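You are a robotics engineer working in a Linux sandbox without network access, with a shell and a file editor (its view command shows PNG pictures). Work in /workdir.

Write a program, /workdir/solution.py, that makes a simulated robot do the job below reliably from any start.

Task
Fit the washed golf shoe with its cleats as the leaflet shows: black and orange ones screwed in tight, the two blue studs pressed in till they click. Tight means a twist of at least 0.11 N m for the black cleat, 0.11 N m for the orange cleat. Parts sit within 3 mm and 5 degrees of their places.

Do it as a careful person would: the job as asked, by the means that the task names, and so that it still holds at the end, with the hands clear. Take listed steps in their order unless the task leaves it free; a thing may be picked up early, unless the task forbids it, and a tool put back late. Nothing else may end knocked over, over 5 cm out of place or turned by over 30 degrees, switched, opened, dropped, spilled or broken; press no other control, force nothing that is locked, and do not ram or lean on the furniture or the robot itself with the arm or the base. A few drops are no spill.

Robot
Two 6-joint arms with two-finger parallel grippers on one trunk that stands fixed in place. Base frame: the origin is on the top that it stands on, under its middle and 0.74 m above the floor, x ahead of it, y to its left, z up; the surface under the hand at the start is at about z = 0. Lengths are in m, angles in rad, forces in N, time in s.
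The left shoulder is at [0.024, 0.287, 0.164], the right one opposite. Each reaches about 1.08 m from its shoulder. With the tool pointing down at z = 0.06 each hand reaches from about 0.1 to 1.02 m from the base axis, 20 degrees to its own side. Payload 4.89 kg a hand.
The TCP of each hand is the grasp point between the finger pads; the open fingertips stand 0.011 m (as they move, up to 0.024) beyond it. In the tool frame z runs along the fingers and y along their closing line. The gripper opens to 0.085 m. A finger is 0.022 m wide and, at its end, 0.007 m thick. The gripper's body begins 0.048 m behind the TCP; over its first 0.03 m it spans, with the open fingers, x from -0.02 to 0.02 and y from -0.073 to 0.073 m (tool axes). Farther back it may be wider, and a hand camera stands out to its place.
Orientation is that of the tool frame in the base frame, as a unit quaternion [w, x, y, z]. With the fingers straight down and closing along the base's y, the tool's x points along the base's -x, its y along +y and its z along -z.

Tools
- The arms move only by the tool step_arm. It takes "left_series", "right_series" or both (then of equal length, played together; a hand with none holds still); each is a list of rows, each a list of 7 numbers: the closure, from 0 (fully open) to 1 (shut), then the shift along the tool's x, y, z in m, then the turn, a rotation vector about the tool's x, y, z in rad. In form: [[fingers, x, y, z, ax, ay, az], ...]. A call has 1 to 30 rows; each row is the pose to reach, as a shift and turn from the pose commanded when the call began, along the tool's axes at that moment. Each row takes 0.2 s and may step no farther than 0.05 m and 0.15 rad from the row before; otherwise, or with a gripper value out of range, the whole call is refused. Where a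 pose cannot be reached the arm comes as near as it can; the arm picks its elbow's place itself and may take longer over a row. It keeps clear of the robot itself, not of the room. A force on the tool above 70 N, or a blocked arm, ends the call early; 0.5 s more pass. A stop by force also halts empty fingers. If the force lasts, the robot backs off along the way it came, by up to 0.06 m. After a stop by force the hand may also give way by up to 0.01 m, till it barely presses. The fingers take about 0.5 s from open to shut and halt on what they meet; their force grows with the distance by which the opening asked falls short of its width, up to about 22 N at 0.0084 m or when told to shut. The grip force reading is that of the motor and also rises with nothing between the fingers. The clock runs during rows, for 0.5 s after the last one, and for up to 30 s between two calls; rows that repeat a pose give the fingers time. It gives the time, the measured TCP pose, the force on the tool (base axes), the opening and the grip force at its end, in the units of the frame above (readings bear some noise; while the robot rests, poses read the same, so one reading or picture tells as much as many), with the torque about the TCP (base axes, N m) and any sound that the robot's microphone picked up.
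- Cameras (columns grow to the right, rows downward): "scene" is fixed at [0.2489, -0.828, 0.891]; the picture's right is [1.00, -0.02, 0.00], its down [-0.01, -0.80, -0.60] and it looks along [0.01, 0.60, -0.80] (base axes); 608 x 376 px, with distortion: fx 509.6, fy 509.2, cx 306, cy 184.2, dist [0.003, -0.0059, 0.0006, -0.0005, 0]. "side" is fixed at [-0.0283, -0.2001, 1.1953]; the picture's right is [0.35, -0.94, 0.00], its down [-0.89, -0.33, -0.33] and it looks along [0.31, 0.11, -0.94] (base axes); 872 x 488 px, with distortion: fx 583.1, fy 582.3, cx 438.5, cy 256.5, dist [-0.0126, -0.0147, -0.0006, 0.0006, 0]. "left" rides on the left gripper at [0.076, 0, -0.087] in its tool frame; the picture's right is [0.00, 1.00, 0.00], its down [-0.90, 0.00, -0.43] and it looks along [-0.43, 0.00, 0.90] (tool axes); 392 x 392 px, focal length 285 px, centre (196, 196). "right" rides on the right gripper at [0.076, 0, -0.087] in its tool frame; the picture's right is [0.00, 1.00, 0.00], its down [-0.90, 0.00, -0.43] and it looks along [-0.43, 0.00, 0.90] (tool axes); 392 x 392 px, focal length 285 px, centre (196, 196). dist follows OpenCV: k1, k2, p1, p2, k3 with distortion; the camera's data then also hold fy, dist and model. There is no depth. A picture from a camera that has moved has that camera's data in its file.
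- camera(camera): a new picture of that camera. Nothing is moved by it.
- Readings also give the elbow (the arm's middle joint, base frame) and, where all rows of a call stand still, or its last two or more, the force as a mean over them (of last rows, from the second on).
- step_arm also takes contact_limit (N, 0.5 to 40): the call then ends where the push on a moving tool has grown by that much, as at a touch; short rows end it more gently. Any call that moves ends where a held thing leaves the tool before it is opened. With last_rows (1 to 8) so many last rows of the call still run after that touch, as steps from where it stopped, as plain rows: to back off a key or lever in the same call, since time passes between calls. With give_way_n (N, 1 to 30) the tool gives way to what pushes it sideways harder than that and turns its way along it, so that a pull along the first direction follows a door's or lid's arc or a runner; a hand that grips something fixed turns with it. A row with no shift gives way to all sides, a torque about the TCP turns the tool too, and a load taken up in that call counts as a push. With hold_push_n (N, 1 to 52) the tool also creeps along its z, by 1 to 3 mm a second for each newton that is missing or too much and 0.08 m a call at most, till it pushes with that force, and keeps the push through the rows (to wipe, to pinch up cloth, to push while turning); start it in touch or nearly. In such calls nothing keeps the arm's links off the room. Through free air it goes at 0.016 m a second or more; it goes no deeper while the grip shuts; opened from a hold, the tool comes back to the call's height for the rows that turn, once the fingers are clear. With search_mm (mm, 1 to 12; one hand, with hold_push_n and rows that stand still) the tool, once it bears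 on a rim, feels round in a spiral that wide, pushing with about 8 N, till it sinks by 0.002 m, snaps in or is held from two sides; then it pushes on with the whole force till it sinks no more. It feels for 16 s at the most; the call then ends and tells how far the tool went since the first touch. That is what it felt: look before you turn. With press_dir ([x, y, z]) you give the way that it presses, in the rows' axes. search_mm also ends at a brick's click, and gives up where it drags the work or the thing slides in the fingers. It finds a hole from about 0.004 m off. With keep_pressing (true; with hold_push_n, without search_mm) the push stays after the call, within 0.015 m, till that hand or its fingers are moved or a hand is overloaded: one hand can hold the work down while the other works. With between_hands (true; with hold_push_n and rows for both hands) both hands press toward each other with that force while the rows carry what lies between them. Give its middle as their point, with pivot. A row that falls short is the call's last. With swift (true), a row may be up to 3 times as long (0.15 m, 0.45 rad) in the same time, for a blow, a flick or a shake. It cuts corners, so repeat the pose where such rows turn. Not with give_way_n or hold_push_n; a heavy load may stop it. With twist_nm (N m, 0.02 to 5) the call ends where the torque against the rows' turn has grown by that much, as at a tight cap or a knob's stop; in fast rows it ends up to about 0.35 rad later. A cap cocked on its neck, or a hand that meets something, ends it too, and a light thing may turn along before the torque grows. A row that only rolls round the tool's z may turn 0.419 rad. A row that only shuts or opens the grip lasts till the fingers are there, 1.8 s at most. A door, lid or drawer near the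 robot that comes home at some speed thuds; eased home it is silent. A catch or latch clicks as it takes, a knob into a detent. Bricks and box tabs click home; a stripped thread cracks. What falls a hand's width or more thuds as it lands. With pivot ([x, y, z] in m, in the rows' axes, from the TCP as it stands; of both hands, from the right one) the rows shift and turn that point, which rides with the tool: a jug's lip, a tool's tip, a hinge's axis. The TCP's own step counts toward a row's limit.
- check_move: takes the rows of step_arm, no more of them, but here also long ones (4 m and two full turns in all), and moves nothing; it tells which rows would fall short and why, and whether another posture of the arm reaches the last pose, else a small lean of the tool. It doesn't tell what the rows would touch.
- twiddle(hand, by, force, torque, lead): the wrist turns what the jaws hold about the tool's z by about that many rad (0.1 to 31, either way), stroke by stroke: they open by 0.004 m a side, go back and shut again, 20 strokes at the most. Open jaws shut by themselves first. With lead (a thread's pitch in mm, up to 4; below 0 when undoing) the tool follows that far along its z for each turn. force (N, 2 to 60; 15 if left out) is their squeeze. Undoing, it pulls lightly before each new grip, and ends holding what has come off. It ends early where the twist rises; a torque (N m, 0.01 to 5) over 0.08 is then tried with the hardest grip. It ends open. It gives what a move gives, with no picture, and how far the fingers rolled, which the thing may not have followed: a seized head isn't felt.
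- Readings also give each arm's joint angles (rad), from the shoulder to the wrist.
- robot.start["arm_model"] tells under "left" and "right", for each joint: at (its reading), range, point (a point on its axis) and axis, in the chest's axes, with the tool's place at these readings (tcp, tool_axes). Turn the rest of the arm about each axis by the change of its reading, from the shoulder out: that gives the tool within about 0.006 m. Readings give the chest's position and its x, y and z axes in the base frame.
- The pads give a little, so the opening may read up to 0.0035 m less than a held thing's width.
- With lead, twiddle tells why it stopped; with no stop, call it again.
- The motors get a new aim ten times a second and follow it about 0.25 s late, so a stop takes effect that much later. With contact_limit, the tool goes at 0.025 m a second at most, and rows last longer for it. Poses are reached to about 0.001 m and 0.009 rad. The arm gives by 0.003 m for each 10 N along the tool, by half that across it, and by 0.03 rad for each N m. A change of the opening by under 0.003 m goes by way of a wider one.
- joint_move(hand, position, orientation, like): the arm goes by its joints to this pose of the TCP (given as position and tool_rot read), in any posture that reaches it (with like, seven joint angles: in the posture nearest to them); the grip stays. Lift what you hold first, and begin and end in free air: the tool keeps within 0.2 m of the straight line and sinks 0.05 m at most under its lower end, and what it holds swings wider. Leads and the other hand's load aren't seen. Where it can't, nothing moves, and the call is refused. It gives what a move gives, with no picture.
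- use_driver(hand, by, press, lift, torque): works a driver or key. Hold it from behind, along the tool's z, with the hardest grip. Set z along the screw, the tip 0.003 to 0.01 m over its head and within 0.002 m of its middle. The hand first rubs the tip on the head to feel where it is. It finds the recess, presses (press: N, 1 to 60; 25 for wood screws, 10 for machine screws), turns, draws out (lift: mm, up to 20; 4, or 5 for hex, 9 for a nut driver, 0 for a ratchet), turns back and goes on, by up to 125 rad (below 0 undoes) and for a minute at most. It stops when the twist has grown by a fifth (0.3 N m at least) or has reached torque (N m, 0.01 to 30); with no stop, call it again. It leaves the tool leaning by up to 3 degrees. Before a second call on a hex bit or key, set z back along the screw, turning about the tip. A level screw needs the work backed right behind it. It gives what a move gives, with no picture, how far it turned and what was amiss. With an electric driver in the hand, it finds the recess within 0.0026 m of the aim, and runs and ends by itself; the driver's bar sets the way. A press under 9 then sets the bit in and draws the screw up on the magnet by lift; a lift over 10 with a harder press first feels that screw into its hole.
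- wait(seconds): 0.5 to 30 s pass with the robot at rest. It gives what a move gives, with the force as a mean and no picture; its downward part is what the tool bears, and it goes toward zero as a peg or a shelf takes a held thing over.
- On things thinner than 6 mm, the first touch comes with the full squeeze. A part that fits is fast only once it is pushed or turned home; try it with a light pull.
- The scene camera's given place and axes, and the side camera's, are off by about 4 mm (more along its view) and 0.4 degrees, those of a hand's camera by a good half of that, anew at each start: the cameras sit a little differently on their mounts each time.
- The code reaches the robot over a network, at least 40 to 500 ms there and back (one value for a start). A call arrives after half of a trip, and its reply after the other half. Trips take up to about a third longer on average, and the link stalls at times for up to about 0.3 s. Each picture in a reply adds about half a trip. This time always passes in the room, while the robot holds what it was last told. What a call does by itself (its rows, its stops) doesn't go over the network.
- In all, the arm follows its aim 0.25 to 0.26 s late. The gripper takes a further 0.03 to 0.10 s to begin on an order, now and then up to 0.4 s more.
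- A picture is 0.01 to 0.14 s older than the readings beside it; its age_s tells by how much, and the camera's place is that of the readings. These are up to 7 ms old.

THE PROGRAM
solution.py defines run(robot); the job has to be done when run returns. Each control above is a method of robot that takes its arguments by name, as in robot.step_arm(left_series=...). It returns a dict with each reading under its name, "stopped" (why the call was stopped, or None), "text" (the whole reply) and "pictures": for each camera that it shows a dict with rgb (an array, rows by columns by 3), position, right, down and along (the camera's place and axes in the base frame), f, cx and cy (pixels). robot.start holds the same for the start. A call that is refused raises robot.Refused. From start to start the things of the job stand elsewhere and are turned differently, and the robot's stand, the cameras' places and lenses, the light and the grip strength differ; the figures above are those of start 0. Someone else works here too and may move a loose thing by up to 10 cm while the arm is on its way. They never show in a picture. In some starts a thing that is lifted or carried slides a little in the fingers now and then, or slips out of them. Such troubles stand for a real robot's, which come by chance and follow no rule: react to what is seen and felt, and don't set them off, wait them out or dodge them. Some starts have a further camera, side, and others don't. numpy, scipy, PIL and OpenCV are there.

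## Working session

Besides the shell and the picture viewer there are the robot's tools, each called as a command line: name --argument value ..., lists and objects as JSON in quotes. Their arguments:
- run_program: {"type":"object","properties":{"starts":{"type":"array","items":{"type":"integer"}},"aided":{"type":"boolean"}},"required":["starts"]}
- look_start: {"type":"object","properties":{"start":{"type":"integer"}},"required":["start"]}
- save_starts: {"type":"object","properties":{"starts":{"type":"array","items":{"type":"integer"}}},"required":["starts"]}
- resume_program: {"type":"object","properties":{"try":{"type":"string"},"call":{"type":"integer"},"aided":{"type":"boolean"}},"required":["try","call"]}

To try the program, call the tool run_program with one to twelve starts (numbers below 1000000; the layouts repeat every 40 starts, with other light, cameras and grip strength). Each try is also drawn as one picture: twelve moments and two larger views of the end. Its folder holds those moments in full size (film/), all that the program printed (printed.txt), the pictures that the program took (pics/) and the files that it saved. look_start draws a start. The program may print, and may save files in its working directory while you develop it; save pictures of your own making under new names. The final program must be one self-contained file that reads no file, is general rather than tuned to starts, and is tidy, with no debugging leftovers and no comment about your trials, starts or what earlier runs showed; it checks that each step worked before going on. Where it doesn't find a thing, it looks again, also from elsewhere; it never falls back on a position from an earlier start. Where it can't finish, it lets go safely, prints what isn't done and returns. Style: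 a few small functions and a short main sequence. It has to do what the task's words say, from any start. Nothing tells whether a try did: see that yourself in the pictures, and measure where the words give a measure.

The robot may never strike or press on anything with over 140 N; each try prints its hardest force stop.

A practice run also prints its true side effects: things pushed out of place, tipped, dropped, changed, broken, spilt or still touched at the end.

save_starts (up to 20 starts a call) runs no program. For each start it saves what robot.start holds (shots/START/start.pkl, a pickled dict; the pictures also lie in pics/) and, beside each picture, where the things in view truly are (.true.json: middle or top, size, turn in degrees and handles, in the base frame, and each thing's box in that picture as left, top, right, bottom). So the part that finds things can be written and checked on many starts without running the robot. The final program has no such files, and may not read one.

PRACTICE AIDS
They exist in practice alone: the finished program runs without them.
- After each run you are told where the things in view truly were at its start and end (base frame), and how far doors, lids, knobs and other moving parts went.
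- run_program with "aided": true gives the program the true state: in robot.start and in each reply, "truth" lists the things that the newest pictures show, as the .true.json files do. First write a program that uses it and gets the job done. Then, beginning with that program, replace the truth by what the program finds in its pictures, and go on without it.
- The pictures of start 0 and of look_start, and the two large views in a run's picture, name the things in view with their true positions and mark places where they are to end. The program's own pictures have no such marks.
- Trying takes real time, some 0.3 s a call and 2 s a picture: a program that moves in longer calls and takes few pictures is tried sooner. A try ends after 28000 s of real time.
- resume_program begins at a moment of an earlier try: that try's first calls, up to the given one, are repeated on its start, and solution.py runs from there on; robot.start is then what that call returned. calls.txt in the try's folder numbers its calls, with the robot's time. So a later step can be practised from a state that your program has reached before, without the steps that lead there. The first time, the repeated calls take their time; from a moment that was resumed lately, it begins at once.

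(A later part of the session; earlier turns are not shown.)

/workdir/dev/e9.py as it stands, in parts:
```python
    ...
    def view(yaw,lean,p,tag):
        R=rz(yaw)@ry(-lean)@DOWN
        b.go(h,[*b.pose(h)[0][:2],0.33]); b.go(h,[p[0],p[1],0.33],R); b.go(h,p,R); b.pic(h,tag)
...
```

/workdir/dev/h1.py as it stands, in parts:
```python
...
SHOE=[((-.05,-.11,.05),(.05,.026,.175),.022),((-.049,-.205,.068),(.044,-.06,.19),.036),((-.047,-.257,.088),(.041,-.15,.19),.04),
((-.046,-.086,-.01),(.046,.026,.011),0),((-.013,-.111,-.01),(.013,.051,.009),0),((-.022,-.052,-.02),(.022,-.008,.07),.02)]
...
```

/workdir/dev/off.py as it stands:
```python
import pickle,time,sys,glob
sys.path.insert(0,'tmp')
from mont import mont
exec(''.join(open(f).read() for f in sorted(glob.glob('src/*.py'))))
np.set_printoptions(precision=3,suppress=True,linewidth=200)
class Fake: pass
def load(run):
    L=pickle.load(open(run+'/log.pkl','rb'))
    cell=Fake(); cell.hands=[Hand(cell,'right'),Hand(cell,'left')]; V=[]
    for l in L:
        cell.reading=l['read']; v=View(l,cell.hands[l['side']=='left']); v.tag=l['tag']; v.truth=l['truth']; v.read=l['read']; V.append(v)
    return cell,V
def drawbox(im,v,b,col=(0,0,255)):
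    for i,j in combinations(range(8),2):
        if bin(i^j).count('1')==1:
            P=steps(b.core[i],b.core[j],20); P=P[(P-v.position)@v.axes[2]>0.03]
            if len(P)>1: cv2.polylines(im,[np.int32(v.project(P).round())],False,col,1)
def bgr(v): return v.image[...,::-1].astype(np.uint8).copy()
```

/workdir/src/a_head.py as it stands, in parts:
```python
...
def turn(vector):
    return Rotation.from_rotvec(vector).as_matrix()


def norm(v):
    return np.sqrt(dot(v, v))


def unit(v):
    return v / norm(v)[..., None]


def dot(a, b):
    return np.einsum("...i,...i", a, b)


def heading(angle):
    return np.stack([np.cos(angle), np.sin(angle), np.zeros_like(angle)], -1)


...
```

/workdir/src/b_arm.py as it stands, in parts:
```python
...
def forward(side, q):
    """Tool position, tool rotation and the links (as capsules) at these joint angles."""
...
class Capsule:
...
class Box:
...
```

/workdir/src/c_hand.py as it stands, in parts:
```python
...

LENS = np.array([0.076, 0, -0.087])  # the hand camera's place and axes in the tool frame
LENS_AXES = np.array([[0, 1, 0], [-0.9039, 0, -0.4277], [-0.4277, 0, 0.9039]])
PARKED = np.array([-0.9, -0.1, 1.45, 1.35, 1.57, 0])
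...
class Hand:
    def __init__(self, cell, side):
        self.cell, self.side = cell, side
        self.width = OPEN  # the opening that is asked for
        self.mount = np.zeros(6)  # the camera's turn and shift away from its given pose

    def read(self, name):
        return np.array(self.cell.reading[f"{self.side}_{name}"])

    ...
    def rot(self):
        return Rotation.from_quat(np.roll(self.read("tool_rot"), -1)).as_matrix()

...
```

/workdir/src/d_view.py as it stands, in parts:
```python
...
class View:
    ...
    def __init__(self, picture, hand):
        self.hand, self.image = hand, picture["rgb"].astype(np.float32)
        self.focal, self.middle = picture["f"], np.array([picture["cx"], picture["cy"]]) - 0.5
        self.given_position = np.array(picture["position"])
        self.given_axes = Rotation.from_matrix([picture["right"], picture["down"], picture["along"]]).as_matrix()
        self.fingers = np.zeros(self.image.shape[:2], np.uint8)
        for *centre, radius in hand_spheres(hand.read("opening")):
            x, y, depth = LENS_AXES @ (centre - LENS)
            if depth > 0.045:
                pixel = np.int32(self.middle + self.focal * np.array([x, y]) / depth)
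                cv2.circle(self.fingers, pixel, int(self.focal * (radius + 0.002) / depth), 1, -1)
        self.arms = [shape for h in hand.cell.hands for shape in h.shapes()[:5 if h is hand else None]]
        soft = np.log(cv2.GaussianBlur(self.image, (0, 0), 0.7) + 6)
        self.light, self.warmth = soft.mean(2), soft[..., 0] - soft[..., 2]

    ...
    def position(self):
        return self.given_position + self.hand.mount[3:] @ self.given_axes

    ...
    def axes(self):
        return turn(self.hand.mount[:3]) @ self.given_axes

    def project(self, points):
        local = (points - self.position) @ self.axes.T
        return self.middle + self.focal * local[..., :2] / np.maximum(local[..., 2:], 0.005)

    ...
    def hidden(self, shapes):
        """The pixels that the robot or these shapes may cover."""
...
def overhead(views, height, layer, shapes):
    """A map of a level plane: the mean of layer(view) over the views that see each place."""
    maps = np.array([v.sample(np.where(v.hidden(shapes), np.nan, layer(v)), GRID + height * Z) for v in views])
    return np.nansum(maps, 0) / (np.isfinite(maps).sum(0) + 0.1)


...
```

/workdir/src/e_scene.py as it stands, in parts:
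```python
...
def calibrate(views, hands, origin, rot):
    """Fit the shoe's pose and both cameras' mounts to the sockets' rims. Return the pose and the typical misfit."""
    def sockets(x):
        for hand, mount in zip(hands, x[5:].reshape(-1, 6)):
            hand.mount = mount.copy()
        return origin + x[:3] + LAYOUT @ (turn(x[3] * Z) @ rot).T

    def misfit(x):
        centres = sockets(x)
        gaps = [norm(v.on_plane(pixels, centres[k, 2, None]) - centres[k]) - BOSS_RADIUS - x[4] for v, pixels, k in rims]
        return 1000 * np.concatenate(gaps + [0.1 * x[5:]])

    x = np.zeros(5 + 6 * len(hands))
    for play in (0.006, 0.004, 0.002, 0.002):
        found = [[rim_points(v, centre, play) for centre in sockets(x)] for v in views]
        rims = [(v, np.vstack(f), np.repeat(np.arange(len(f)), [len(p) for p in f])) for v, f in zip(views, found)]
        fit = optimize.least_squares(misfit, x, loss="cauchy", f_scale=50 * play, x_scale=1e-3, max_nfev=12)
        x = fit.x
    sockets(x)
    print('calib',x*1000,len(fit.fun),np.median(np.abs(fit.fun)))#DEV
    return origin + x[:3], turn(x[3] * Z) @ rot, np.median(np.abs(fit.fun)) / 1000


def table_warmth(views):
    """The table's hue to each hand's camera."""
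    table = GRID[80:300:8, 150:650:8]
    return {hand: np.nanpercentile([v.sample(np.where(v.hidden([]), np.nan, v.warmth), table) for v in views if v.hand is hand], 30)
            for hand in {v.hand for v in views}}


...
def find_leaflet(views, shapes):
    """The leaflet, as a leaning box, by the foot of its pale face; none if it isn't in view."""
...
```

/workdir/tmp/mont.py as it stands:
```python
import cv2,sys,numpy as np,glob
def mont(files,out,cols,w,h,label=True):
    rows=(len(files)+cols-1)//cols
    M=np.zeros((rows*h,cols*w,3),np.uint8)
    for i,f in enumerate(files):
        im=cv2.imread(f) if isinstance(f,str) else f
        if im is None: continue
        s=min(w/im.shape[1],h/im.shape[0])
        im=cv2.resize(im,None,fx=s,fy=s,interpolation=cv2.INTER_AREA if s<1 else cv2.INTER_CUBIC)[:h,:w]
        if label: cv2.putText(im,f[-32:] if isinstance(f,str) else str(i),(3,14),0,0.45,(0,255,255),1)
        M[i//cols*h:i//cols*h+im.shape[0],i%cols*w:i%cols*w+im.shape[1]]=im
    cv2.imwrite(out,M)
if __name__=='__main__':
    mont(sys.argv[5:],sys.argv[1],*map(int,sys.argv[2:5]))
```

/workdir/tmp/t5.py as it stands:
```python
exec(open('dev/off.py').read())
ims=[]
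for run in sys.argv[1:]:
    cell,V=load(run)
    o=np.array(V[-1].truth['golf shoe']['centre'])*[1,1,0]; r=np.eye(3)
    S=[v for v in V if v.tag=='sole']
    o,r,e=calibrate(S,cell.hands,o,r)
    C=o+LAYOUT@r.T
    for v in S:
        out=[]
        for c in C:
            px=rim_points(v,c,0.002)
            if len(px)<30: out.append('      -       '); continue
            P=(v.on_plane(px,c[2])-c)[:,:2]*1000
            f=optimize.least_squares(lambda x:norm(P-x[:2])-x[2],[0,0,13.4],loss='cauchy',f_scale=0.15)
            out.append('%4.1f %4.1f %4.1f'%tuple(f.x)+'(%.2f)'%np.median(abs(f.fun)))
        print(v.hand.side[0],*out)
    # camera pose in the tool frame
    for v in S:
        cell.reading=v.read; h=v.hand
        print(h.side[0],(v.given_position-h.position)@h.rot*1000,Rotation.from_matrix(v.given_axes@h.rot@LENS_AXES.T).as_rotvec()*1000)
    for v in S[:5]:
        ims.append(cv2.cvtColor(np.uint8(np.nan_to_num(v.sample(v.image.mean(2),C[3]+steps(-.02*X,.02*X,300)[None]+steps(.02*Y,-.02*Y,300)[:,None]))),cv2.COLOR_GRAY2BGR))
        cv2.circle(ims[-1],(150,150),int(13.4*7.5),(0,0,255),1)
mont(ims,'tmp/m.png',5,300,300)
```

View /workdir/tmp/m.png

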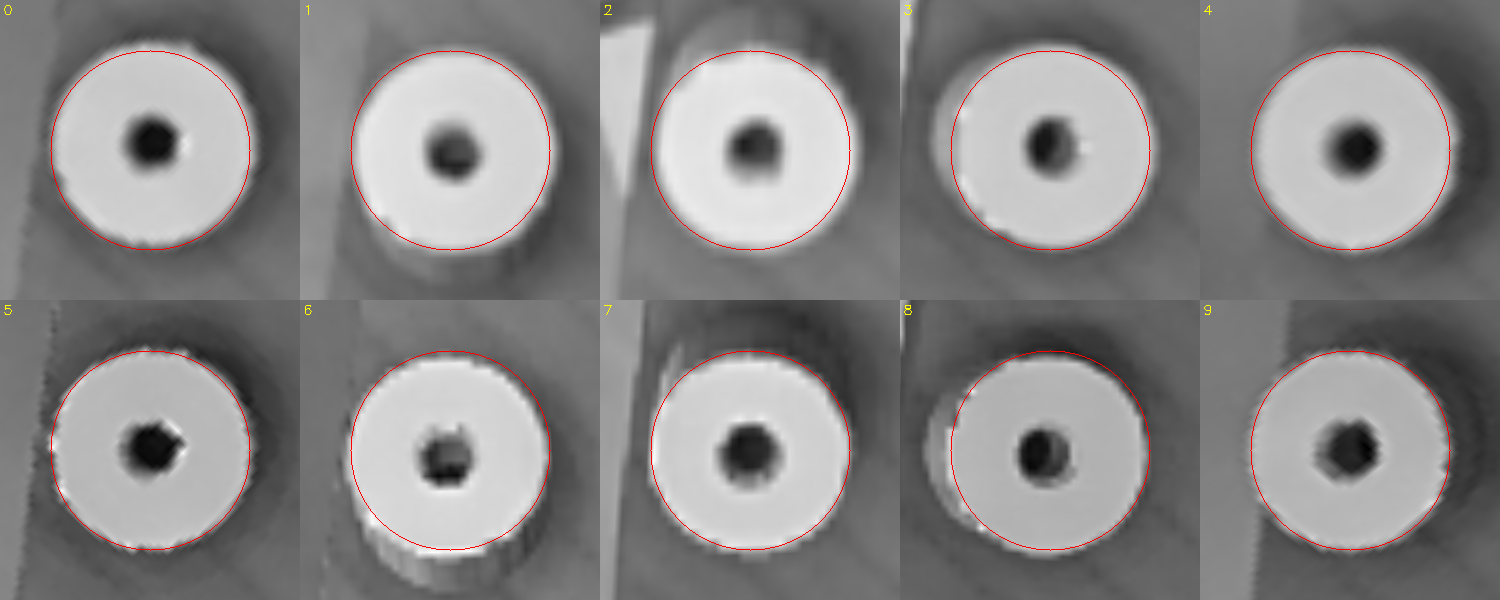

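```bash
cd /workdir; cat > tmp/t6.py <<'E'
exec(open('dev/off.py').read())
L=pickle.load(open('runs/006_start0/log.pkl','rb'))
cell=Fake(); h=Hand(cell,'right')
for l in L[:12]:
    cell.reading=l['read']; A=np.array([l['right'],l['down'],l['along']])
    p,R,_=forward('right',h.joints)
    print((l['position']-h.position)@h.rot*1000,Rotation.from_matrix(A@h.rot@LENS_AXES.T).as_rotvec()*1000,l['age_s'],'fk',(l['position']-p)@R*1000,Rotation.from_matrix(A@R@LENS_AXES.T).as_rotvec()*1000)
L=pickle.load(open('runs/016_start2/log.pkl','rb'))
for l in L:
    if l['tag']!='sole': continue
    h.side=l['side'];cell.reading=l['read']; A=np.array([l['right'],l['down'],l['along']])
    p,R,_=forward(h.side,h.joints)
    print((l['position']-h.position)@h.rot*1000,Rotation.from_matrix(A@h.rot@LENS_AXES.T).as_rotvec()*1000,l['age_s'],'fk',(l['position']-p)@R*1000,Rotation.from_matrix(A@R@LENS_AXES.T).as_rotvec()*1000)
E
python tmp/t6.py; sed -i 's/loss="cauchy", f_scale=50 \* play, x_scale=1e-3, max_nfev=12/loss="soft_l1", f_scale=50 * play, x_scale=1e-3, max_nfev=40/' src/e_scene.py; python tmp/t5.py runs/016_start39 runs/016_start2 | grep -v '\[ 7' | cut -c1-170
```

```text
[ 75.3   0.4 -86.6] [-0.043 -0.442  0.807] 0.017 fk [ 75.01    0.51  -86.969] [ 1.714 -1.326  0.388]
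[ 75.378   0.076 -86.249] [-1.575  0.056 -0.097] 0.026 fk [ 75.654   0.022 -86.076] [-0.3    1.287  0.789]
[ 75.178   0.328 -86.608] [ 0.862 -1.079  2.655] 0.018 fk [ 75.661   0.498 -86.754] [ 1.515 -2.855  3.946]
[ 76.116   0.545 -86.226] [ 0.577 -1.571  1.242] 0.03 fk [ 75.858   0.251 -86.009] [0.637 0.111 0.97 ]
[ 75.256   0.711 -86.498] [0.949 0.588 2.039] 0.031 fk [ 75.828   0.571 -86.418] [ 0.711 -0.313  1.862]
[ 75.384   0.412 -86.77 ] [0.949 0.488 1.689] 0.044 fk [ 75.904   0.221 -86.532] [ 0.283 -0.207  2.261]
[ 75.863   0.657 -86.625] [-0.208 -0.286  0.87 ] 0.035 fk [ 75.347   0.849 -86.777] [ 0.351 -1.87   0.722]
[ 75.387   0.414 -86.786] [ 1.503 -1.104  1.369] 0.038 fk [ 75.689   0.701 -86.661] [1.838 0.158 3.104]
[ 75.379   0.357 -86.312] [-1.456  0.152 -0.489] 0.029 fk [ 75.887   0.461 -85.709] [-1.862  0.915  0.141]
[ 75.301  -0.243 -86.401] [ 3.652 -3.132 -1.996] 0.045 fk [ 75.199  -0.651 -86.602] [ 2.246 -2.294 -0.906]
[ 75.448  -0.61  -86.222] [ 3.251 -3.281 -1.799] 0.028 fk [ 75.451  -0.434 -85.85 ] [ 3.172 -2.925 -2.654]
[ 75.912  -0.823 -86.187] [ 5.912 -1.062 -0.122] 0.038 fk [ 75.973  -0.636 -87.001] [ 3.553 -0.297  0.602]
[ 75.679   0.466 -86.346] [1.664 0.885 1.803] 0.03 fk [ 75.816   1.156 -86.287] [ 2.987 -0.467  0.564]
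[ 75.803   0.702 -86.275] [ 2.5    0.079 -0.63 ] 0.034 fk [ 75.74    0.16  -86.405] [ 2.314  1.085 -0.165]
[ 75.526  -0.218 -86.426] [3.436 1.264 0.191] 0.021 fk [ 75.382  -0.181 -86.262] [ 3.655  0.577 -0.018]
[ 76.247  -0.121 -86.272] [2.872 0.493 2.081] 0.03 fk [ 75.961  -0.147 -86.189] [3.638 0.492 0.277]
[ 75.316  -0.105 -86.157] [ 3.374 -1.532 -0.232] 0.02 fk [ 74.519   0.66  -86.742] [2.251 0.829 0.001]
[ 76.91    0.729 -86.913] [ 4.427 -0.449  1.4  ] 0.05 fk [ 76.811   1.039 -86.991] [4.76  1.312 0.176]
[ 75.596   1.23  -86.67 ] [ 1.868 -0.425 -0.731] 0.022 fk [ 75.394   1.68  -87.045] [3.233 1.26  1.122]
[ 76.651  -0.1   -87.5  ] [3.745 0.041 0.928] 0.032 fk [ 76.873  -0.121 -87.78 ] [ 3.77  -1.607 -0.537]
[ 75.644   1.095 -87.432] [2.777 1.587 1.187] 0.04 fk [ 75.404   0.924 -87.234] [3.05  1.035 0.283]
[ 75.73   -1.112 -87.557] [ 2.489 -0.894 -0.495] 0.028 fk [ 75.501  -0.953 -87.449] [ 2.71  -0.607 -0.408]
calib [-0.194 -0.523  0.675 -0.6    0.053 -6.501  1.102 -1.354  2.526  0.74  -0.454 -0.704 -6.563  4.154 -1.349  1.286  1.29 ] 3359 0.3154957011087627
r       -              -         0.6  0.5 13.5(0.12)  0.3  0.6 13.5(0.11)  0.3  0.4 13.6(0.15)  0.1  0.5 13.6(0.11)  0.2  0.3 13.6(0.11)  0.1  0.3 13.6(0.08)
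r  0.7 -0.9 13.6(0.14)  0.8 -0.5 13.5(0.20)  0.7 -0.7 13.6(0.14)  0.3 -0.5 13.5(0.12)  0.3 -0.6 13.6(0.11)  0.0 -0.4 13.5(0.09)  0.2 -0.5 13.5(0.10) -0.1 -0.5 13.5(0.10)
r  1.2  0.0 13.5(0.10)  1.0 -0.0 13.5(0.12)  1.1 -0.2 13.5(0.15)  0.7 -0.3 13.4(0.16)  0.7 -0.3 13.6(0.16)  0.4 -0.1 13.5(0.19)  0.5 -0.2 13.7(0.13)  0.4 -0.2 13.5(0.16)
r  0.4 -0.0 13.6(0.10)  0.4  0.2 13.6(0.13)  0.5 -0.0 13.6(0.17)  0.1  0.1 13.5(0.10)  0.2 -0.1 13.5(0.15) -0.2 -0.1 13.6(0.13)       -        -0.0 -0.4 13.5(0.17)
r       -         1.1  0.1 13.5(0.15)       -         0.7  0.1 13.5(0.09)  0.6  0.0 13.5(0.13)  0.3  0.1 13.4(0.12)  0.3 -0.1 13.5(0.10)  0.2 -0.1 13.5(0.08)
l -0.0 -0.1 13.4(0.11) -0.0 -0.1 13.3(0.10) -0.1 -0.0 13.4(0.18)  0.2  0.1 13.4(0.11) -0.1  0.2 13.5(0.15)       -        -0.1  0.2 13.3(0.10)       -       
l -0.3  0.0 13.5(0.20) -0.3  0.3 13.5(0.21)       -        -0.2  0.3 13.4(0.14) -0.2  0.3 13.5(0.13) -0.2  0.2 13.4(0.11) -0.1  0.3 13.4(0.14) -0.0  0.3 13.4(0.15)
l -0.6 -0.1 13.4(0.09) -0.4 -0.1 13.4(0.10) -0.4 -0.1 13.4(0.11) -0.3  0.0 13.5(0.12) -0.3 -0.1 13.5(0.14) -0.3 -0.0 13.4(0.17) -0.4 -0.0 13.4(0.16) -0.3 -0.0 13.4(0.23)
l -0.6  0.1 13.4(0.11) -0.6  0.2 13.4(0.11) -0.5  0.2 13.5(0.14) -0.4 -0.0 13.4(0.12) -0.3  0.2 13.5(0.08) -0.4 -0.0 13.5(0.12)       -        -0.2 -0.1 13.4(0.13)
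l -0.8 -0.2 13.3(0.17) -0.8 -0.2 13.4(0.12) -1.0  0.1 13.3(0.11) -0.8  0.0 13.3(0.15) -0.9  0.1 13.4(0.10)       -        -0.9  0.1 13.4(0.13) -0.7  0.1 13.4(0.14)
calib [-0.336  0.206  0.47   2.713  0.034 -3.849 -2.493  4.332 -1.61   0.197  4.236  0.194  0.716  3.174  0.885 -0.16   3.741] 3323 0.28478979014181716
r       -              -         0.2 -0.0 13.4(0.14)  0.1  0.2 13.4(0.13)  0.1  0.2 13.4(0.12)  0.0  0.2 13.4(0.14)  0.2  0.3 13.4(0.14)  0.1  0.1 13.3(0.08)
r -0.3 -1.7 13.3(0.18) -0.3 -1.3 13.5(0.13) -0.5 -1.2 13.4(0.15) -0.2 -0.8 13.4(0.14) -0.4 -0.7 13.4(0.13) -0.3 -0.6 13.4(0.13) -0.3 -0.5 13.4(0.08) -0.3 -0.5 13.4(0.11)
r -0.2 -0.8 13.3(0.13) -0.2 -0.8 13.3(0.12) -0.1 -0.8 13.4(0.20) -0.1 -0.6 13.4(0.20) -0.1 -0.6 13.4(0.16) -0.1 -0.5 13.4(0.11) -0.2 -0.7 13.2(0.14)  0.1 -0.2 13.4(0.22)
r -0.6 -0.5 13.5(0.12) -0.4 -0.4 13.5(0.11)       -        -0.2 -0.5 13.4(0.12) -0.5 -0.5 13.5(0.09) -0.4 -0.5 13.4(0.14)       -        -0.4 -0.5 13.4(0.15)
r       -        -0.0 -0.1 13.4(0.21)       -        -0.0 -0.1 13.3(0.17) -0.2  0.1 13.3(0.13) -0.4 -0.1 13.3(0.15) -0.3 -0.0 13.4(0.15) -0.2 -0.2 13.4(0.17)
l  0.1  0.2 13.4(0.09)  0.2  0.2 13.4(0.15) -0.0  0.2 13.5(0.11)  0.1  0.4 13.4(0.11)  0.0  0.3 13.5(0.12)       -        -0.0  0.3 13.4(0.11)       -       
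l  0.3  0.1 13.6(0.17)  0.1  0.1 13.6(0.18)       -         0.2  0.0 13.5(0.16)  0.1  0.1 13.5(0.10)  0.1  0.1 13.4(0.11)  0.1  0.2 13.5(0.10)  0.1  0.1 13.5(0.11)
l -0.2  0.5 13.4(0.13) -0.1  0.3 13.4(0.14)  0.0  0.3 13.4(0.11)  0.0  0.1 13.4(0.13) -0.0  0.2 13.6(0.14) -0.0  0.1 13.5(0.15)  0.1 -0.0 13.5(0.18)  0.1  0.1 13.7(0.15)
l  0.2  0.0 13.4(0.14)  0.3  0.2 13.4(0.14)  0.3  0.3 13.5(0.12)  0.3  0.2 13.4(0.12)  0.4  0.3 13.5(0.15)  0.3  0.3 13.5(0.08)       -         0.4  0.4 13.5(0.12)
l  0.3  1.0 13.4(0.12)  0.2  1.1 13.5(0.13)  0.1  1.1 13.5(0.12)  0.2  1.1 13.4(0.14)  0.1  1.1 13.4(0.14)       -         0.1  1.1 13.4(0.10)  0.1  1.0 13.4(0.11)
```

```bash
cd /workdir; cat > tmp/t6.py <<'E'
exec(open('dev/off.py').read())
for run in ('runs/006_start0','runs/016_start2','runs/016_start39'):
  L=pickle.load(open(run+'/log.pkl','rb'))
  for side in('right','left'):
    cell=Fake(); h=Hand(cell,side); D=[]
    for l in L:
        if l.get('side',l.get('cam'))!=side: continue
        cell.reading=l['read']; A=Rotation.from_matrix([l['right'],l['down'],l['along']]).as_matrix()
        p,R,_=forward(side,h.joints)
        D.append(dict(cam=(np.array(l['position'])-A.T@LENS_AXES@LENS,Rotation.from_matrix(A.T@LENS_AXES).as_matrix()),tool=(h.position,h.rot),fk=(p,R)))
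    if not D: continue
    for a,b in(('cam','tool'),('cam','fk'),('tool','fk')):
        M=np.vstack([np.hstack([d[b][1],np.eye(3)]) for d in D])
        dp=np.concatenate([d[a][0]-d[b][0] for d in D])*1000
        dr=np.concatenate([Rotation.from_matrix(d[a][1]@d[b][1].T).as_rotvec() for d in D])*1000
        o=[]
        for y in(dp,dr):
            x=np.linalg.lstsq(M,y,rcond=None)[0]; o+=[x.round(1),(M@x-y).reshape(-1,3).std(0).round(2)]
        print(run[-7:],side,len(D),a,b,*o)
E
python tmp/t6.py
```

```text
_start0 right 17 cam tool [-0.5 -0.  -0.1  0.1  0.6 -0.5] [0.16 0.14 0.21] [ 0.  -2.9  0.9  0.1  3.2  2. ] [0.64 0.7  0.7 ]
_start0 right 17 cam fk [-0.4 -0.1  0.3 -0.   0.7 -0.2] [0.31 0.24 0.37] [ 0.3 -2.9  0.4  0.1  2.8  2. ] [0.84 0.9  0.92]
_start0 right 17 tool fk [ 0.1 -0.1  0.4 -0.1  0.1  0.3] [0.31 0.26 0.33] [ 0.3  0.  -0.4 -0.  -0.4 -0. ] [1.14 0.89 0.85]
_start2 right 15 cam tool [-0.6  0.1 -0.4 -0.6 -0.1 -0.8] [0.14 0.11 0.15] [-0.1 -3.  -0.1 -0.9 -0.   0.4] [0.65 0.73 0.99]
_start2 right 15 cam fk [-0.6  0.1 -0.3 -0.7 -0.1 -0.7] [0.4  0.36 0.35] [ 0.1 -2.8 -0.5 -0.9 -0.3 -0. ] [0.86 0.69 0.67]
_start2 right 15 tool fk [-0.   0.   0.1 -0.1  0.   0. ] [0.35 0.32 0.35] [ 0.3  0.3 -0.3  0.  -0.3 -0.5] [1.24 0.94 0.82]
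_start2 left 18 cam tool [-0.6  0.  -0.1 -0.1  1.   0.5] [0.14 0.13 0.17] [-0.1 -2.8 -0.5 -0.8  0.   0.2] [0.68 0.68 0.71]
_start2 left 18 cam fk [-0.5  0.1 -0.1  0.1  1.   0.5] [0.23 0.27 0.29] [ 0.4 -2.6  0.5 -0.7 -0.8  0.9] [0.72 0.72 0.71]
_start2 left 18 tool fk [ 0.1  0.   0.   0.2 -0.   0.1] [0.27 0.25 0.32] [ 0.5  0.2  1.   0.1 -0.8  0.6] [1.06 1.04 1.04]
start39 right 17 cam tool [-0.6 -0.1 -0.3  0.2 -0.7 -0.7] [0.16 0.16 0.18] [-0.1 -3.  -0.5 -0.4 -1.3 -2.4] [0.66 0.79 0.87]
start39 right 17 cam fk [-0.5 -0.1 -0.1  0.3 -0.7 -0.5] [0.24 0.24 0.25] [-0.1 -2.8  0.2 -0.7 -1.8 -1.2] [0.71 0.84 0.76]
start39 right 17 tool fk [ 0.1 -0.   0.2  0.1 -0.   0.2] [0.23 0.15 0.26] [-0.   0.2  0.6 -0.3 -0.5  1.2] [0.97 1.2  1.  ]
start39 left 14 cam tool [-0.6 -0.1 -0.2 -1.  -0.3  0.4] [0.19 0.16 0.12] [ 0.7 -2.8  0.7 -0.4 -1.5 -0.9] [0.7  0.76 0.86]
start39 left 14 cam fk [-0.6 -0.2 -0.3 -1.  -0.3  0.3] [0.28 0.29 0.3 ] [ 0.1 -2.2  0.7 -0.5 -1.4 -0.9] [0.77 0.75 0.73]
start39 left 14 tool fk [ 0.  -0.1 -0.1  0.   0.  -0.1] [0.35 0.26 0.34] [-0.6  0.5 -0.  -0.2  0.1  0.1] [1.15 1.1  1.18]
```

```bash
cd /workdir; python - <<'E'
s=open('src/c_hand.py').read()
s=s.replace("LENS = np.array([0.076, 0, -0.087])","LENS = np.array([0.0757, 0, -0.087])").replace("[-0.9039, 0, -0.4277], [-0.4277, 0, 0.9039]","[-0.9027, 0, -0.4303], [-0.4303, 0, 0.9027]")
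s=s.replace("""        self.mount = np.zeros(6)  # the camera's turn and shift away from its given pose
""","""        self.bias = np.zeros(6)  # turn and shift from the camera's given pose to that of the arm's readings
        self.mount = np.zeros(6)  # turn and shift of the camera on its mount
""")
open('src/c_hand.py','w').write(s)
s=open('src/d_view.py').read()
s=s.replace("""        self.fingers = np.zeros""","""        self.bias = np.r_[Rotation.from_matrix(hand.rot @ LENS_AXES.T @ self.given_axes).as_rotvec(),
                          hand.position + hand.rot @ LENS - self.given_position]
        self.fingers = np.zeros""")
s=s.replace("return self.given_position + self.hand.mount[3:] @ self.given_axes","return self.given_position + self.hand.bias[3:] + self.hand.mount[3:] @ self.given_axes")
s=s.replace("return turn(self.hand.mount[:3]) @ self.given_axes","return turn(self.hand.mount[:3]) @ self.given_axes @ turn(-self.hand.bias[:3])")
open('src/d_view.py','w').write(s)
s=open('dev/off.py').read()
s=s.replace("    return cell,V","    for h in cell.hands: h.bias=np.mean([v.bias for v in V if v.hand is h and v.tag in('survey','sole')],0)\n    return cell,V")
open('dev/off.py','w').write(s)
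E
python tmp/t5.py runs/016_start39 runs/016_start2 | grep -v '\[ *7' | cut -c1-170
```

```text
calib [-0.024 -0.065 -0.08  -2.222  0.059 -6.02  -0.674 -1.947  1.543  0.194  1.137  0.933 -4.825  0.281 -1.283  0.505  1.388] 3309 0.16073905374909356
r       -              -        -0.2 -0.0 13.5(0.06) -0.1  0.1 13.5(0.12) -0.1  0.0 13.5(0.13) -0.2  0.1 13.6(0.13) -0.1 -0.0 13.6(0.11) -0.1  0.1 13.5(0.08)
r -0.1 -0.5 13.7(0.18)  0.1 -0.0 13.5(0.13) -0.1 -0.2 13.6(0.15)  0.1 -0.0 13.5(0.12) -0.0 -0.1 13.5(0.11) -0.1  0.1 13.5(0.08)  0.1  0.1 13.5(0.11) -0.0  0.0 13.5(0.11)
r  0.0 -0.0 13.5(0.12)  0.1 -0.2 13.4(0.10)  0.0 -0.2 13.5(0.15)  0.1 -0.3 13.4(0.12)  0.1 -0.3 13.5(0.15) -0.0 -0.2 13.5(0.15)  0.0 -0.1 13.7(0.12)  0.1 -0.2 13.5(0.18)
r -0.2 -0.2 13.5(0.12) -0.1  0.0 13.5(0.12) -0.2 -0.1 13.6(0.12) -0.1  0.0 13.5(0.12) -0.0  0.0 13.5(0.13) -0.2 -0.1 13.5(0.11)       -        -0.0 -0.1 13.5(0.18)
r       -         0.2 -0.1 13.5(0.20)       -         0.1  0.1 13.4(0.12)  0.1  0.2 13.5(0.11) -0.1  0.0 13.5(0.14) -0.0  0.1 13.5(0.11) -0.0  0.0 13.5(0.09)
l  0.2 -0.0 13.4(0.11)  0.1 -0.0 13.3(0.12)  0.2 -0.0 13.4(0.17)  0.3  0.1 13.4(0.12)  0.1  0.1 13.5(0.15)       -         0.1  0.1 13.4(0.10)       -       
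l  0.1 -0.2 13.5(0.18)  0.0  0.2 13.5(0.18)       -         0.1  0.2 13.4(0.15)  0.1  0.0 13.5(0.12) -0.1  0.2 13.4(0.12)  0.1  0.1 13.4(0.17)  0.1  0.0 13.4(0.15)
l -0.1  0.2 13.4(0.08)  0.0  0.1 13.4(0.14)  0.1  0.1 13.4(0.10)  0.1  0.2 13.5(0.12)  0.0  0.1 13.5(0.15)  0.0  0.0 13.4(0.13) -0.0  0.0 13.4(0.16) -0.1 -0.0 13.3(0.19)
l -0.1 -0.0 13.5(0.13) -0.1 -0.0 13.4(0.08)       -        -0.1 -0.3 13.4(0.09)  0.0 -0.1 13.5(0.10) -0.1 -0.2 13.5(0.14)       -        -0.0 -0.2 13.4(0.11)
l  0.0  0.1 13.2(0.12) -0.1  0.0 13.4(0.15) -0.0  0.2 13.4(0.10) -0.1  0.1 13.4(0.17) -0.0  0.2 13.4(0.14)       -        -0.1  0.1 13.5(0.11) -0.0  0.0 13.4(0.14)
calib [-0.057 -0.082 -0.01   0.307  0.034 -1.367  0.091  2.953 -0.958 -1.031  4.989 -0.994  3.341  1.473  1.984 -0.033  3.849] 3324 0.16681466877661577
r       -              -         0.1  0.3 13.5(0.14) -0.0  0.3 13.4(0.16)  0.0  0.3 13.4(0.13) -0.1  0.3 13.4(0.13)  0.1  0.3 13.4(0.16)  0.0  0.1 13.3(0.07)
r  0.1 -0.6 13.5(0.19)  0.1 -0.1 13.5(0.18)  0.3  0.2 13.3(0.16)  0.2 -0.2 13.4(0.12)  0.2 -0.1 13.5(0.13)  0.1 -0.1 13.5(0.10)  0.1 -0.1 13.5(0.09)  0.2 -0.1 13.4(0.11)
r -0.1 -0.0 13.4(0.14)  0.0 -0.2 13.3(0.12)  0.1 -0.1 13.4(0.17)  0.1 -0.1 13.4(0.12)  0.1 -0.1 13.4(0.18) -0.0 -0.1 13.4(0.12)  0.0 -0.2 13.3(0.13)  0.1 -0.1 13.4(0.19)
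r -0.3  0.1 13.5(0.13) -0.2  0.1 13.5(0.11)       -        -0.1  0.1 13.4(0.14) -0.1  0.0 13.5(0.11) -0.2 -0.0 13.4(0.14)       -        -0.2 -0.1 13.5(0.13)
r       -        -0.1  0.1 13.4(0.18)       -         0.0  0.0 13.3(0.15) -0.0  0.1 13.3(0.12) -0.2 -0.0 13.3(0.13) -0.1  0.0 13.4(0.15) -0.0 -0.0 13.3(0.17)
l  0.1  0.0 13.4(0.08)  0.1  0.0 13.5(0.13)  0.0  0.0 13.5(0.11)  0.1  0.1 13.4(0.10)  0.0  0.1 13.4(0.14)       -        -0.0  0.1 13.4(0.08)       -       
l -0.1 -0.0 13.6(0.17) -0.2  0.1 13.6(0.21)       -        -0.0  0.1 13.5(0.14) -0.0  0.1 13.5(0.12) -0.2  0.1 13.4(0.11) -0.0  0.1 13.5(0.10) -0.0 -0.1 13.5(0.09)
l -0.0 -0.1 13.4(0.10)  0.0 -0.3 13.4(0.14) -0.0 -0.2 13.5(0.12)  0.1 -0.2 13.4(0.16) -0.1 -0.2 13.5(0.16) -0.1 -0.0 13.4(0.18) -0.1 -0.4 13.3(0.16) -0.0  0.2 13.6(0.23)
l -0.1 -0.3 13.4(0.16)  0.0 -0.2 13.4(0.14) -0.0 -0.1 13.5(0.10) -0.0 -0.1 13.4(0.10) -0.0 -0.1 13.4(0.15) -0.1 -0.0 13.5(0.09)       -         0.0  0.1 13.5(0.08)
l  0.2  0.0 13.4(0.10) -0.0  0.1 13.5(0.09)  0.0  0.0 13.5(0.11) -0.0  0.0 13.4(0.13) -0.0  0.0 13.4(0.12)       -         0.0  0.0 13.4(0.12)  0.0  0.1 13.4(0.11)
```

```bash
cd /workdir; cat > src/f_part.py <<'E'

# ---------------------------------------------------------------- the loose parts

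def cone(low, low_radius, high, high_radius, sides, spike_at=None):
    """The facets of a cone about the part's axis (mm): corners, normal, whether a spike, and level."""
    ring = heading(np.arange(sides) * 2 * np.pi / sides)
    foot = 0 * X if spike_at is None else spike_at
    a, b = (foot + low_radius * ring + low * Z) / 1000, (foot + high_radius * ring + high * Z) / 1000
    faces = [a[::-1], b] + [np.array([a[i - 1], a[i], b[i], b[i - 1]]) for i in range(sides)]
    return [(f, unit(np.cross(f[1] - f[0], f[2] - f[1])), float(spike_at is not None), low) for f in faces]


class Model:
    """A part's shape, about the middle of its head."""

    def __init__(self, width, stem, top, facets):
        self.width, self.stem, self.top = width, stem, top
        faces, normals, spikes, levels = zip(*facets)
        self.corners, self.ends = np.vstack(faces), np.cumsum([0] + [len(f) for f in faces])
        self.middles = np.array([f.mean(0) for f in faces])
        self.normals, self.spikes, self.levels = np.array(normals), np.array(spikes), np.array(levels)


def cleat(d=(11.8,4.5,8,2.6,1.0,9)): return Model(0.024, 0.010, 0.009, cone(-10, 2.75, -4.5, 2.75, 8) + cone(-4.5, d[0], d[1], d[0], 20) + [f for k in range(6) for f in cone(d[1], d[3], d[5], d[4], 6, d[2] * heading(k * np.pi / 3))])
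def stud(d=(9,0,6,6,-6)): return Model(0.018, 0.012, 0.006, cone(-12, 3, d[4], 3, 8) + cone(d[4], d[0], d[1], d[0], 16) + cone(d[1], d[0], d[2], d[3], 16))
CLEAT,STUD=cleat(),stud()
MODELS = {"black": CLEAT, "orange": CLEAT, "blue": STUD}


@dataclass(eq=False)
class Part:
    colour: str
    centre: np.ndarray
    rot: np.ndarray = field(default_factory=lambda: np.eye(3))
    score: float = 1.0

    @property
    def axis(self):
        return self.rot[:, 2]

    @property
    def model(self):
        return MODELS[self.colour]

    def moved(self, step):
        return Part(self.colour, self.centre + step[:3], turn(step[3:]) @ self.rot)

    def shape(self):
        return Capsule(self.centre - 0.001 * Z, self.centre + 0.001 * Z, self.model.width / 2 + 0.001)


def coloured(view, colour):
    """How much each pixel looks like a part of this colour, from 0 to 1."""
    warmth = view.warmth - view.hand.table_warmth
    if colour == "black":
        size = int(view.focal * 0.035 / view.position[2]) | 1
        darker = cv2.morphologyEx(view.light, cv2.MORPH_CLOSE, np.ones((min(size, 75),) * 2)) - view.light
        return np.clip(darker / 0.3 - 0.4, 0, 1) * (warmth > 0.05) * (warmth < 0.8)
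    return np.clip((warmth - 1.15) / 0.3 if colour == "orange" else (-0.25 - warmth) / 0.2, 0, 1)


def spot_parts(views, colour, height, shapes):
    """The places on a level plane where the views agree on a blob of this colour, clearest first."""
    plan = np.float32(overhead(views, height, lambda v: coloured(v, colour), shapes))
    size = MODELS[colour].width / GRID_STEP
    score = 1.4 * (cv2.GaussianBlur(plan, (0, 0), size / 4) - cv2.GaussianBlur(plan, (0, 0), size))
    peaks = (score == ndimage.maximum_filter(score, 13)) & (score > 0.2)
    return sorted((Part(colour, p + height * Z, score=s) for p, s in zip(GRID[peaks], score[peaks])), key=lambda p: -p.score)


class Patch:
    """The piece of a picture round a part, to compare with drawings of the part."""
    SIZE, FINE, PITCH = 48, 3, 0.00085

    def __init__(self, view, centre, shapes):
        self.view, self.eye, self.middle = view, view.position, view.project(centre)
        self.zoom = (centre - self.eye) @ view.axes[2] / view.focal / self.PITCH
        warp = np.column_stack([self.zoom * np.eye(2), (self.SIZE - 1) / 2 - self.zoom * self.middle])
        image = cv2.warpAffine(view.image, warp, (self.SIZE,) * 2, borderMode=cv2.BORDER_REPLICATE)
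        self.image = np.log(cv2.GaussianBlur(image, (0, 0), 0.5) + 15)
        self.seen = cv2.warpAffine(np.float32(~view.hidden(shapes)), warp, (self.SIZE,) * 2)[..., None]

    def draw(self, part):
        """Per pixel: how much the part covers it, the normal there, and whether it is a spike."""
        model = part.model
        pixels = (self.view.project(part.centre + model.corners @ part.rot.T) - self.middle) * self.zoom + self.SIZE / 2
        pixels = np.int32(np.round(16 * (self.FINE * pixels - 0.5)))
        eye = (self.eye - part.centre) @ part.rot
        order = np.lexsort((model.middles @ eye, model.levels * np.sign(eye[2])))
        paint = np.column_stack([model.normals @ part.rot.T, 1 + model.spikes]).tolist()
        canvas = np.zeros((self.SIZE * self.FINE,) * 2 + (4,), np.float32)
        for i in order[dot(eye - model.middles, model.normals)[order] > 0]:
            cv2.fillConvexPoly(canvas, pixels[model.ends[i]:model.ends[i + 1]], paint[i], shift=4)
        layers = [cv2.resize(c, (self.SIZE,) * 2, interpolation=cv2.INTER_AREA) for c in (np.minimum(canvas[..., 3], 1), canvas)]
        return cv2.GaussianBlur(np.dstack(layers), (0, 0), 0.7)

    def misfit(self, part):
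        """What is left of the patch once a shaded part on a smooth ground is taken from it."""
        layers = self.draw(part) if part else np.zeros((self.SIZE, self.SIZE, 5), np.float32)
        cover = layers[..., :1]
        weight = self.seen * (1 - cover) ** 4 + 1e-6
        sums = cv2.GaussianBlur(np.dstack([self.image * weight, weight]), (0, 0), 2.5)
        rest = ((self.image - (1 - cover) * sums[..., :3] / sums[..., 3:]) * self.seen).reshape(-1, 3)
        basis = np.float64(layers * self.seen).reshape(-1, 5)
        rest = rest - basis @ np.linalg.solve(basis.T @ basis + 1e-3 * np.eye(5), basis.T @ rest)
        return (rest / (1 + dot(rest, rest)[:, None] / 0.15**2) ** 0.25).ravel()


def misfit(patches, part):
    return np.concatenate([patch.misfit(part) for patch in patches])


def improve(patches, part, free, rounds):
    """Gauss-Newton steps on the first few of the part's six freedoms. Return the misfit left and the part."""
    probes = np.diag([0.0004] * 3 + [0.06] * 3)[free]
    rest = misfit(patches, part)
    for _ in range(rounds):
        slopes = np.array([misfit(patches, part.moved(probe)) - rest for probe in probes])
        step = -np.linalg.solve(slopes @ slopes.T + 1e-3 * np.eye(len(probes)), slopes @ rest) @ probes
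        tries = [(misfit(patches, p), p) for p in (part.moved(step), part.moved(2.5 * step))]
        rest, part = min(tries + [(rest, part)], key=lambda t: t[0] @ t[0])
    return rest @ rest, part


def pointing(axis):
    """A rotation that takes z to this axis."""
    side = unit(np.cross(axis, [0.01, 1, 0.02]))
    return np.column_stack([side, np.cross(axis, side), axis])


def fit_pose(views, guess, shapes):
    """The pose of the part that these close views show near the guess. Its score tells how much of them it explains."""
    patches = [Patch(view, guess.centre, shapes) for view in views]
    shifts = [np.r_[0.003 * d, 0, 0, 0] for d in np.vstack([0 * X, BALL, 2 * BALL])]
    guess = min((guess.moved(s) for s in shifts), key=lambda p: norm(misfit(patches, p)))
    guess = improve(patches, guess, [0, 1, 2], 2)[1]
    patches = [Patch(view, guess.centre, shapes) for view in views]
    spins = (0, 0.35, 0.7) if guess.model is CLEAT else (0,)
    fits = [(0, Part(guess.colour, guess.centre, pointing(axis) @ turn(spin * Z))) for axis in BALL for spin in spins]
    for keep, free, rounds in ((len(fits), [0, 1, 2], 1), (20, range(6), 2), (6, range(6), 3), (2, range(6), 4)):
        fits = sorted((improve(patches, part, list(free), rounds) for _, part in fits[:keep]), key=lambda fit: fit[0])
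    left, part = fits[0]
    part.score = 1 - left / norm(misfit(patches, None)) ** 2
    return part

E
cat > tmp/t7.py <<'E'
exec(open('dev/off.py').read())
ims=[]
def setup(run):
    cell,V=load(run)
    o=np.array(V[-1].truth['golf shoe']['centre'])*[1,1,0]; r=np.eye(3)
    o,r,e=calibrate([v for v in V if v.tag=='sole'],cell.hands,o,r)
    for h,w in table_warmth([v for v in V if v.tag=='survey']).items(): h.table_warmth=w
    return cell,V,[Box(*b,o,r) for b in SHOE],[Box(*b,o,r) for b in STAND]
def over(p,part):
    im=np.exp(p.image)-15; im=np.uint8(np.clip(im/np.percentile(im,80)*170,0,255))[...,::-1]
    im=cv2.resize(im,None,fx=4,fy=4,interpolation=cv2.INTER_CUBIC)
    d=p.draw(part); dd=cv2.resize(np.uint8(np.clip(128+100*d[...,1:4]-60*(d[...,4:]-d[...,:1]),0,255)),None,fx=4,fy=4,interpolation=cv2.INTER_CUBIC)
    r=cv2.resize(np.uint8(np.clip(128+500*p.misfit(part).reshape(48,48,3),0,255))[...,::-1],None,fx=4,fy=4,interpolation=cv2.INTER_NEAREST)
    return np.vstack([im,dd,r])
if __name__=='__main__':
  for run in sys.argv[1:]:
    cell,V,sh,st=setup(run)
    A=[v for v in V if v.tag in('survey','sole','under')]
    lf=find_leaflet(A,sh); T={k:t for k,t in V[-1].truth.items() if k[-1].isdigit()}
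    for col in MODELS:
        for p in spot_parts(A,col,0.011,sh+st+lf)[:7]:
            e=min([(norm(p.centre-t['centre'])) for k,t in T.items() if k.startswith(col)])
            print(col,p.centre[:2],round(p.score,2),'err %.0f'%(e*1000),end=' | ')
        print()
    for tag in dict.fromkeys(v.tag for v in V if v.tag.startswith('near')):
        W=[v for v in V if v.tag==tag]; t=W[-1].truth[tag[5:]]; t0=time.time()
        g=Part(tag[5:].split()[0],np.array(t['centre'])+np.random.normal(0,0.002,3))
        p=fit_pose(W,g,sh)
        print(tag,len(W),t['tilt'],'err',(p.centre-t['centre'])*1000,'z %.1f'%(p.centre[2]*1000),'tilt %.0f'%np.degrees(np.arccos(p.axis[2])),'score %.2f'%p.score,'%.1fs'%(time.time()-t0))
        ims+=[over(Patch(v,p.centre,sh),p) for v in W]
  mont(ims,'tmp/m.png',11,144,432)
E
python tmp/t7.py runs/016_start39 runs/016_start2
```

```text
calib [-0.024 -0.065 -0.08  -2.222  0.059 -6.02  -0.674 -1.947  1.543  0.194  1.137  0.933 -4.825  0.281 -1.283  0.505  1.388] 3309 0.16073905374909356
leaflet 0.7979368 [ 0.392 -0.18   0.   ] 6.5
black [0.138 0.13 ] 1.04 err 1 | black [0.328 0.032] 1.02 err 1 | black [0.272 0.018] 0.97 err 2 | black [ 0.222 -0.034] 0.95 err 1 | black [0.442 0.76 ] 0.88 err 700 | black [ 0.048 -0.658] 0.8 err 647 | black [0.528 0.582] 0.79 err 586 | 
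orange [ 0.118 -0.196] 0.73 err 1 | orange [0.268 0.458] 0.59 err 3 | 
blue [0.202 0.04 ] 1.03 err 2 | blue [ 0.268 -0.268] 1.0 err 2 | 
near black cleat3 1 42 err [ 12.859  12.55  -11.622] z -0.6 tilt 34 score 0.12 1.0s
near blue push-in stud7 3 0 err [-0.051 -0.002  3.023] z 12.0 tilt 6 score 0.19 1.8s
near orange cleat5 3 0 err [0.028 0.713 0.458] z 10.5 tilt 2 score 0.30 2.3s
near blue push-in stud6 1 0 err [-1.459  2.129  6.931] z 15.9 tilt 6 score 0.47 0.6s
near black cleat1 2 0 err [-0.081 -0.199 -0.237] z 9.8 tilt 4 score 0.43 1.8s
calib [-0.057 -0.082 -0.01   0.307  0.034 -1.367  0.091  2.953 -0.958 -1.031  4.989 -0.994  3.341  1.473  1.984 -0.033  3.849] 3324 0.16681466877661577
leaflet 0.832708 [ 0.44 -0.25  0.  ] -2.5
black [0.332 0.378] 1.05 err 1 | black [0.4   0.184] 1.05 err 1 | black [ 0.3   -0.064] 1.03 err 1 | black [ 0.37 -0.26] 1.0 err 1 | black [0.576 0.584] 0.76 err 320 | black [0.488 0.76 ] 0.75 err 414 | black [ 0.052 -0.702] 0.75 err 544 | 
orange [0.476 0.306] 0.99 err 1 | orange [ 0.382 -0.312] 0.95 err 1 | 
blue [0.406 0.034] 1.02 err 2 | blue [0.144 0.246] 1.01 err 2 | 
near black cleat2 2 0 err [0.232 0.574 0.283] z 10.3 tilt 1 score 0.47 1.9s
near black cleat3 2 0 err [ 0.278  0.326 -0.471] z 9.5 tilt 2 score 0.17 1.9s
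near orange cleat5 1 0 err [-0.393  1.134  0.764] z 10.8 tilt 3 score 0.27 1.0s
near blue push-in stud6 3 180 err [-0.349 -0.14   8.692] z 17.7 tilt 16 score -0.04 1.5s
near blue push-in stud7 1 0 err [1.031 0.719 3.727] z 12.7 tilt 6 score 0.26 0.4s
near black cleat0 3 0 err [0.381 0.539 0.282] z 10.3 tilt 1 score 0.54 1.9s
```

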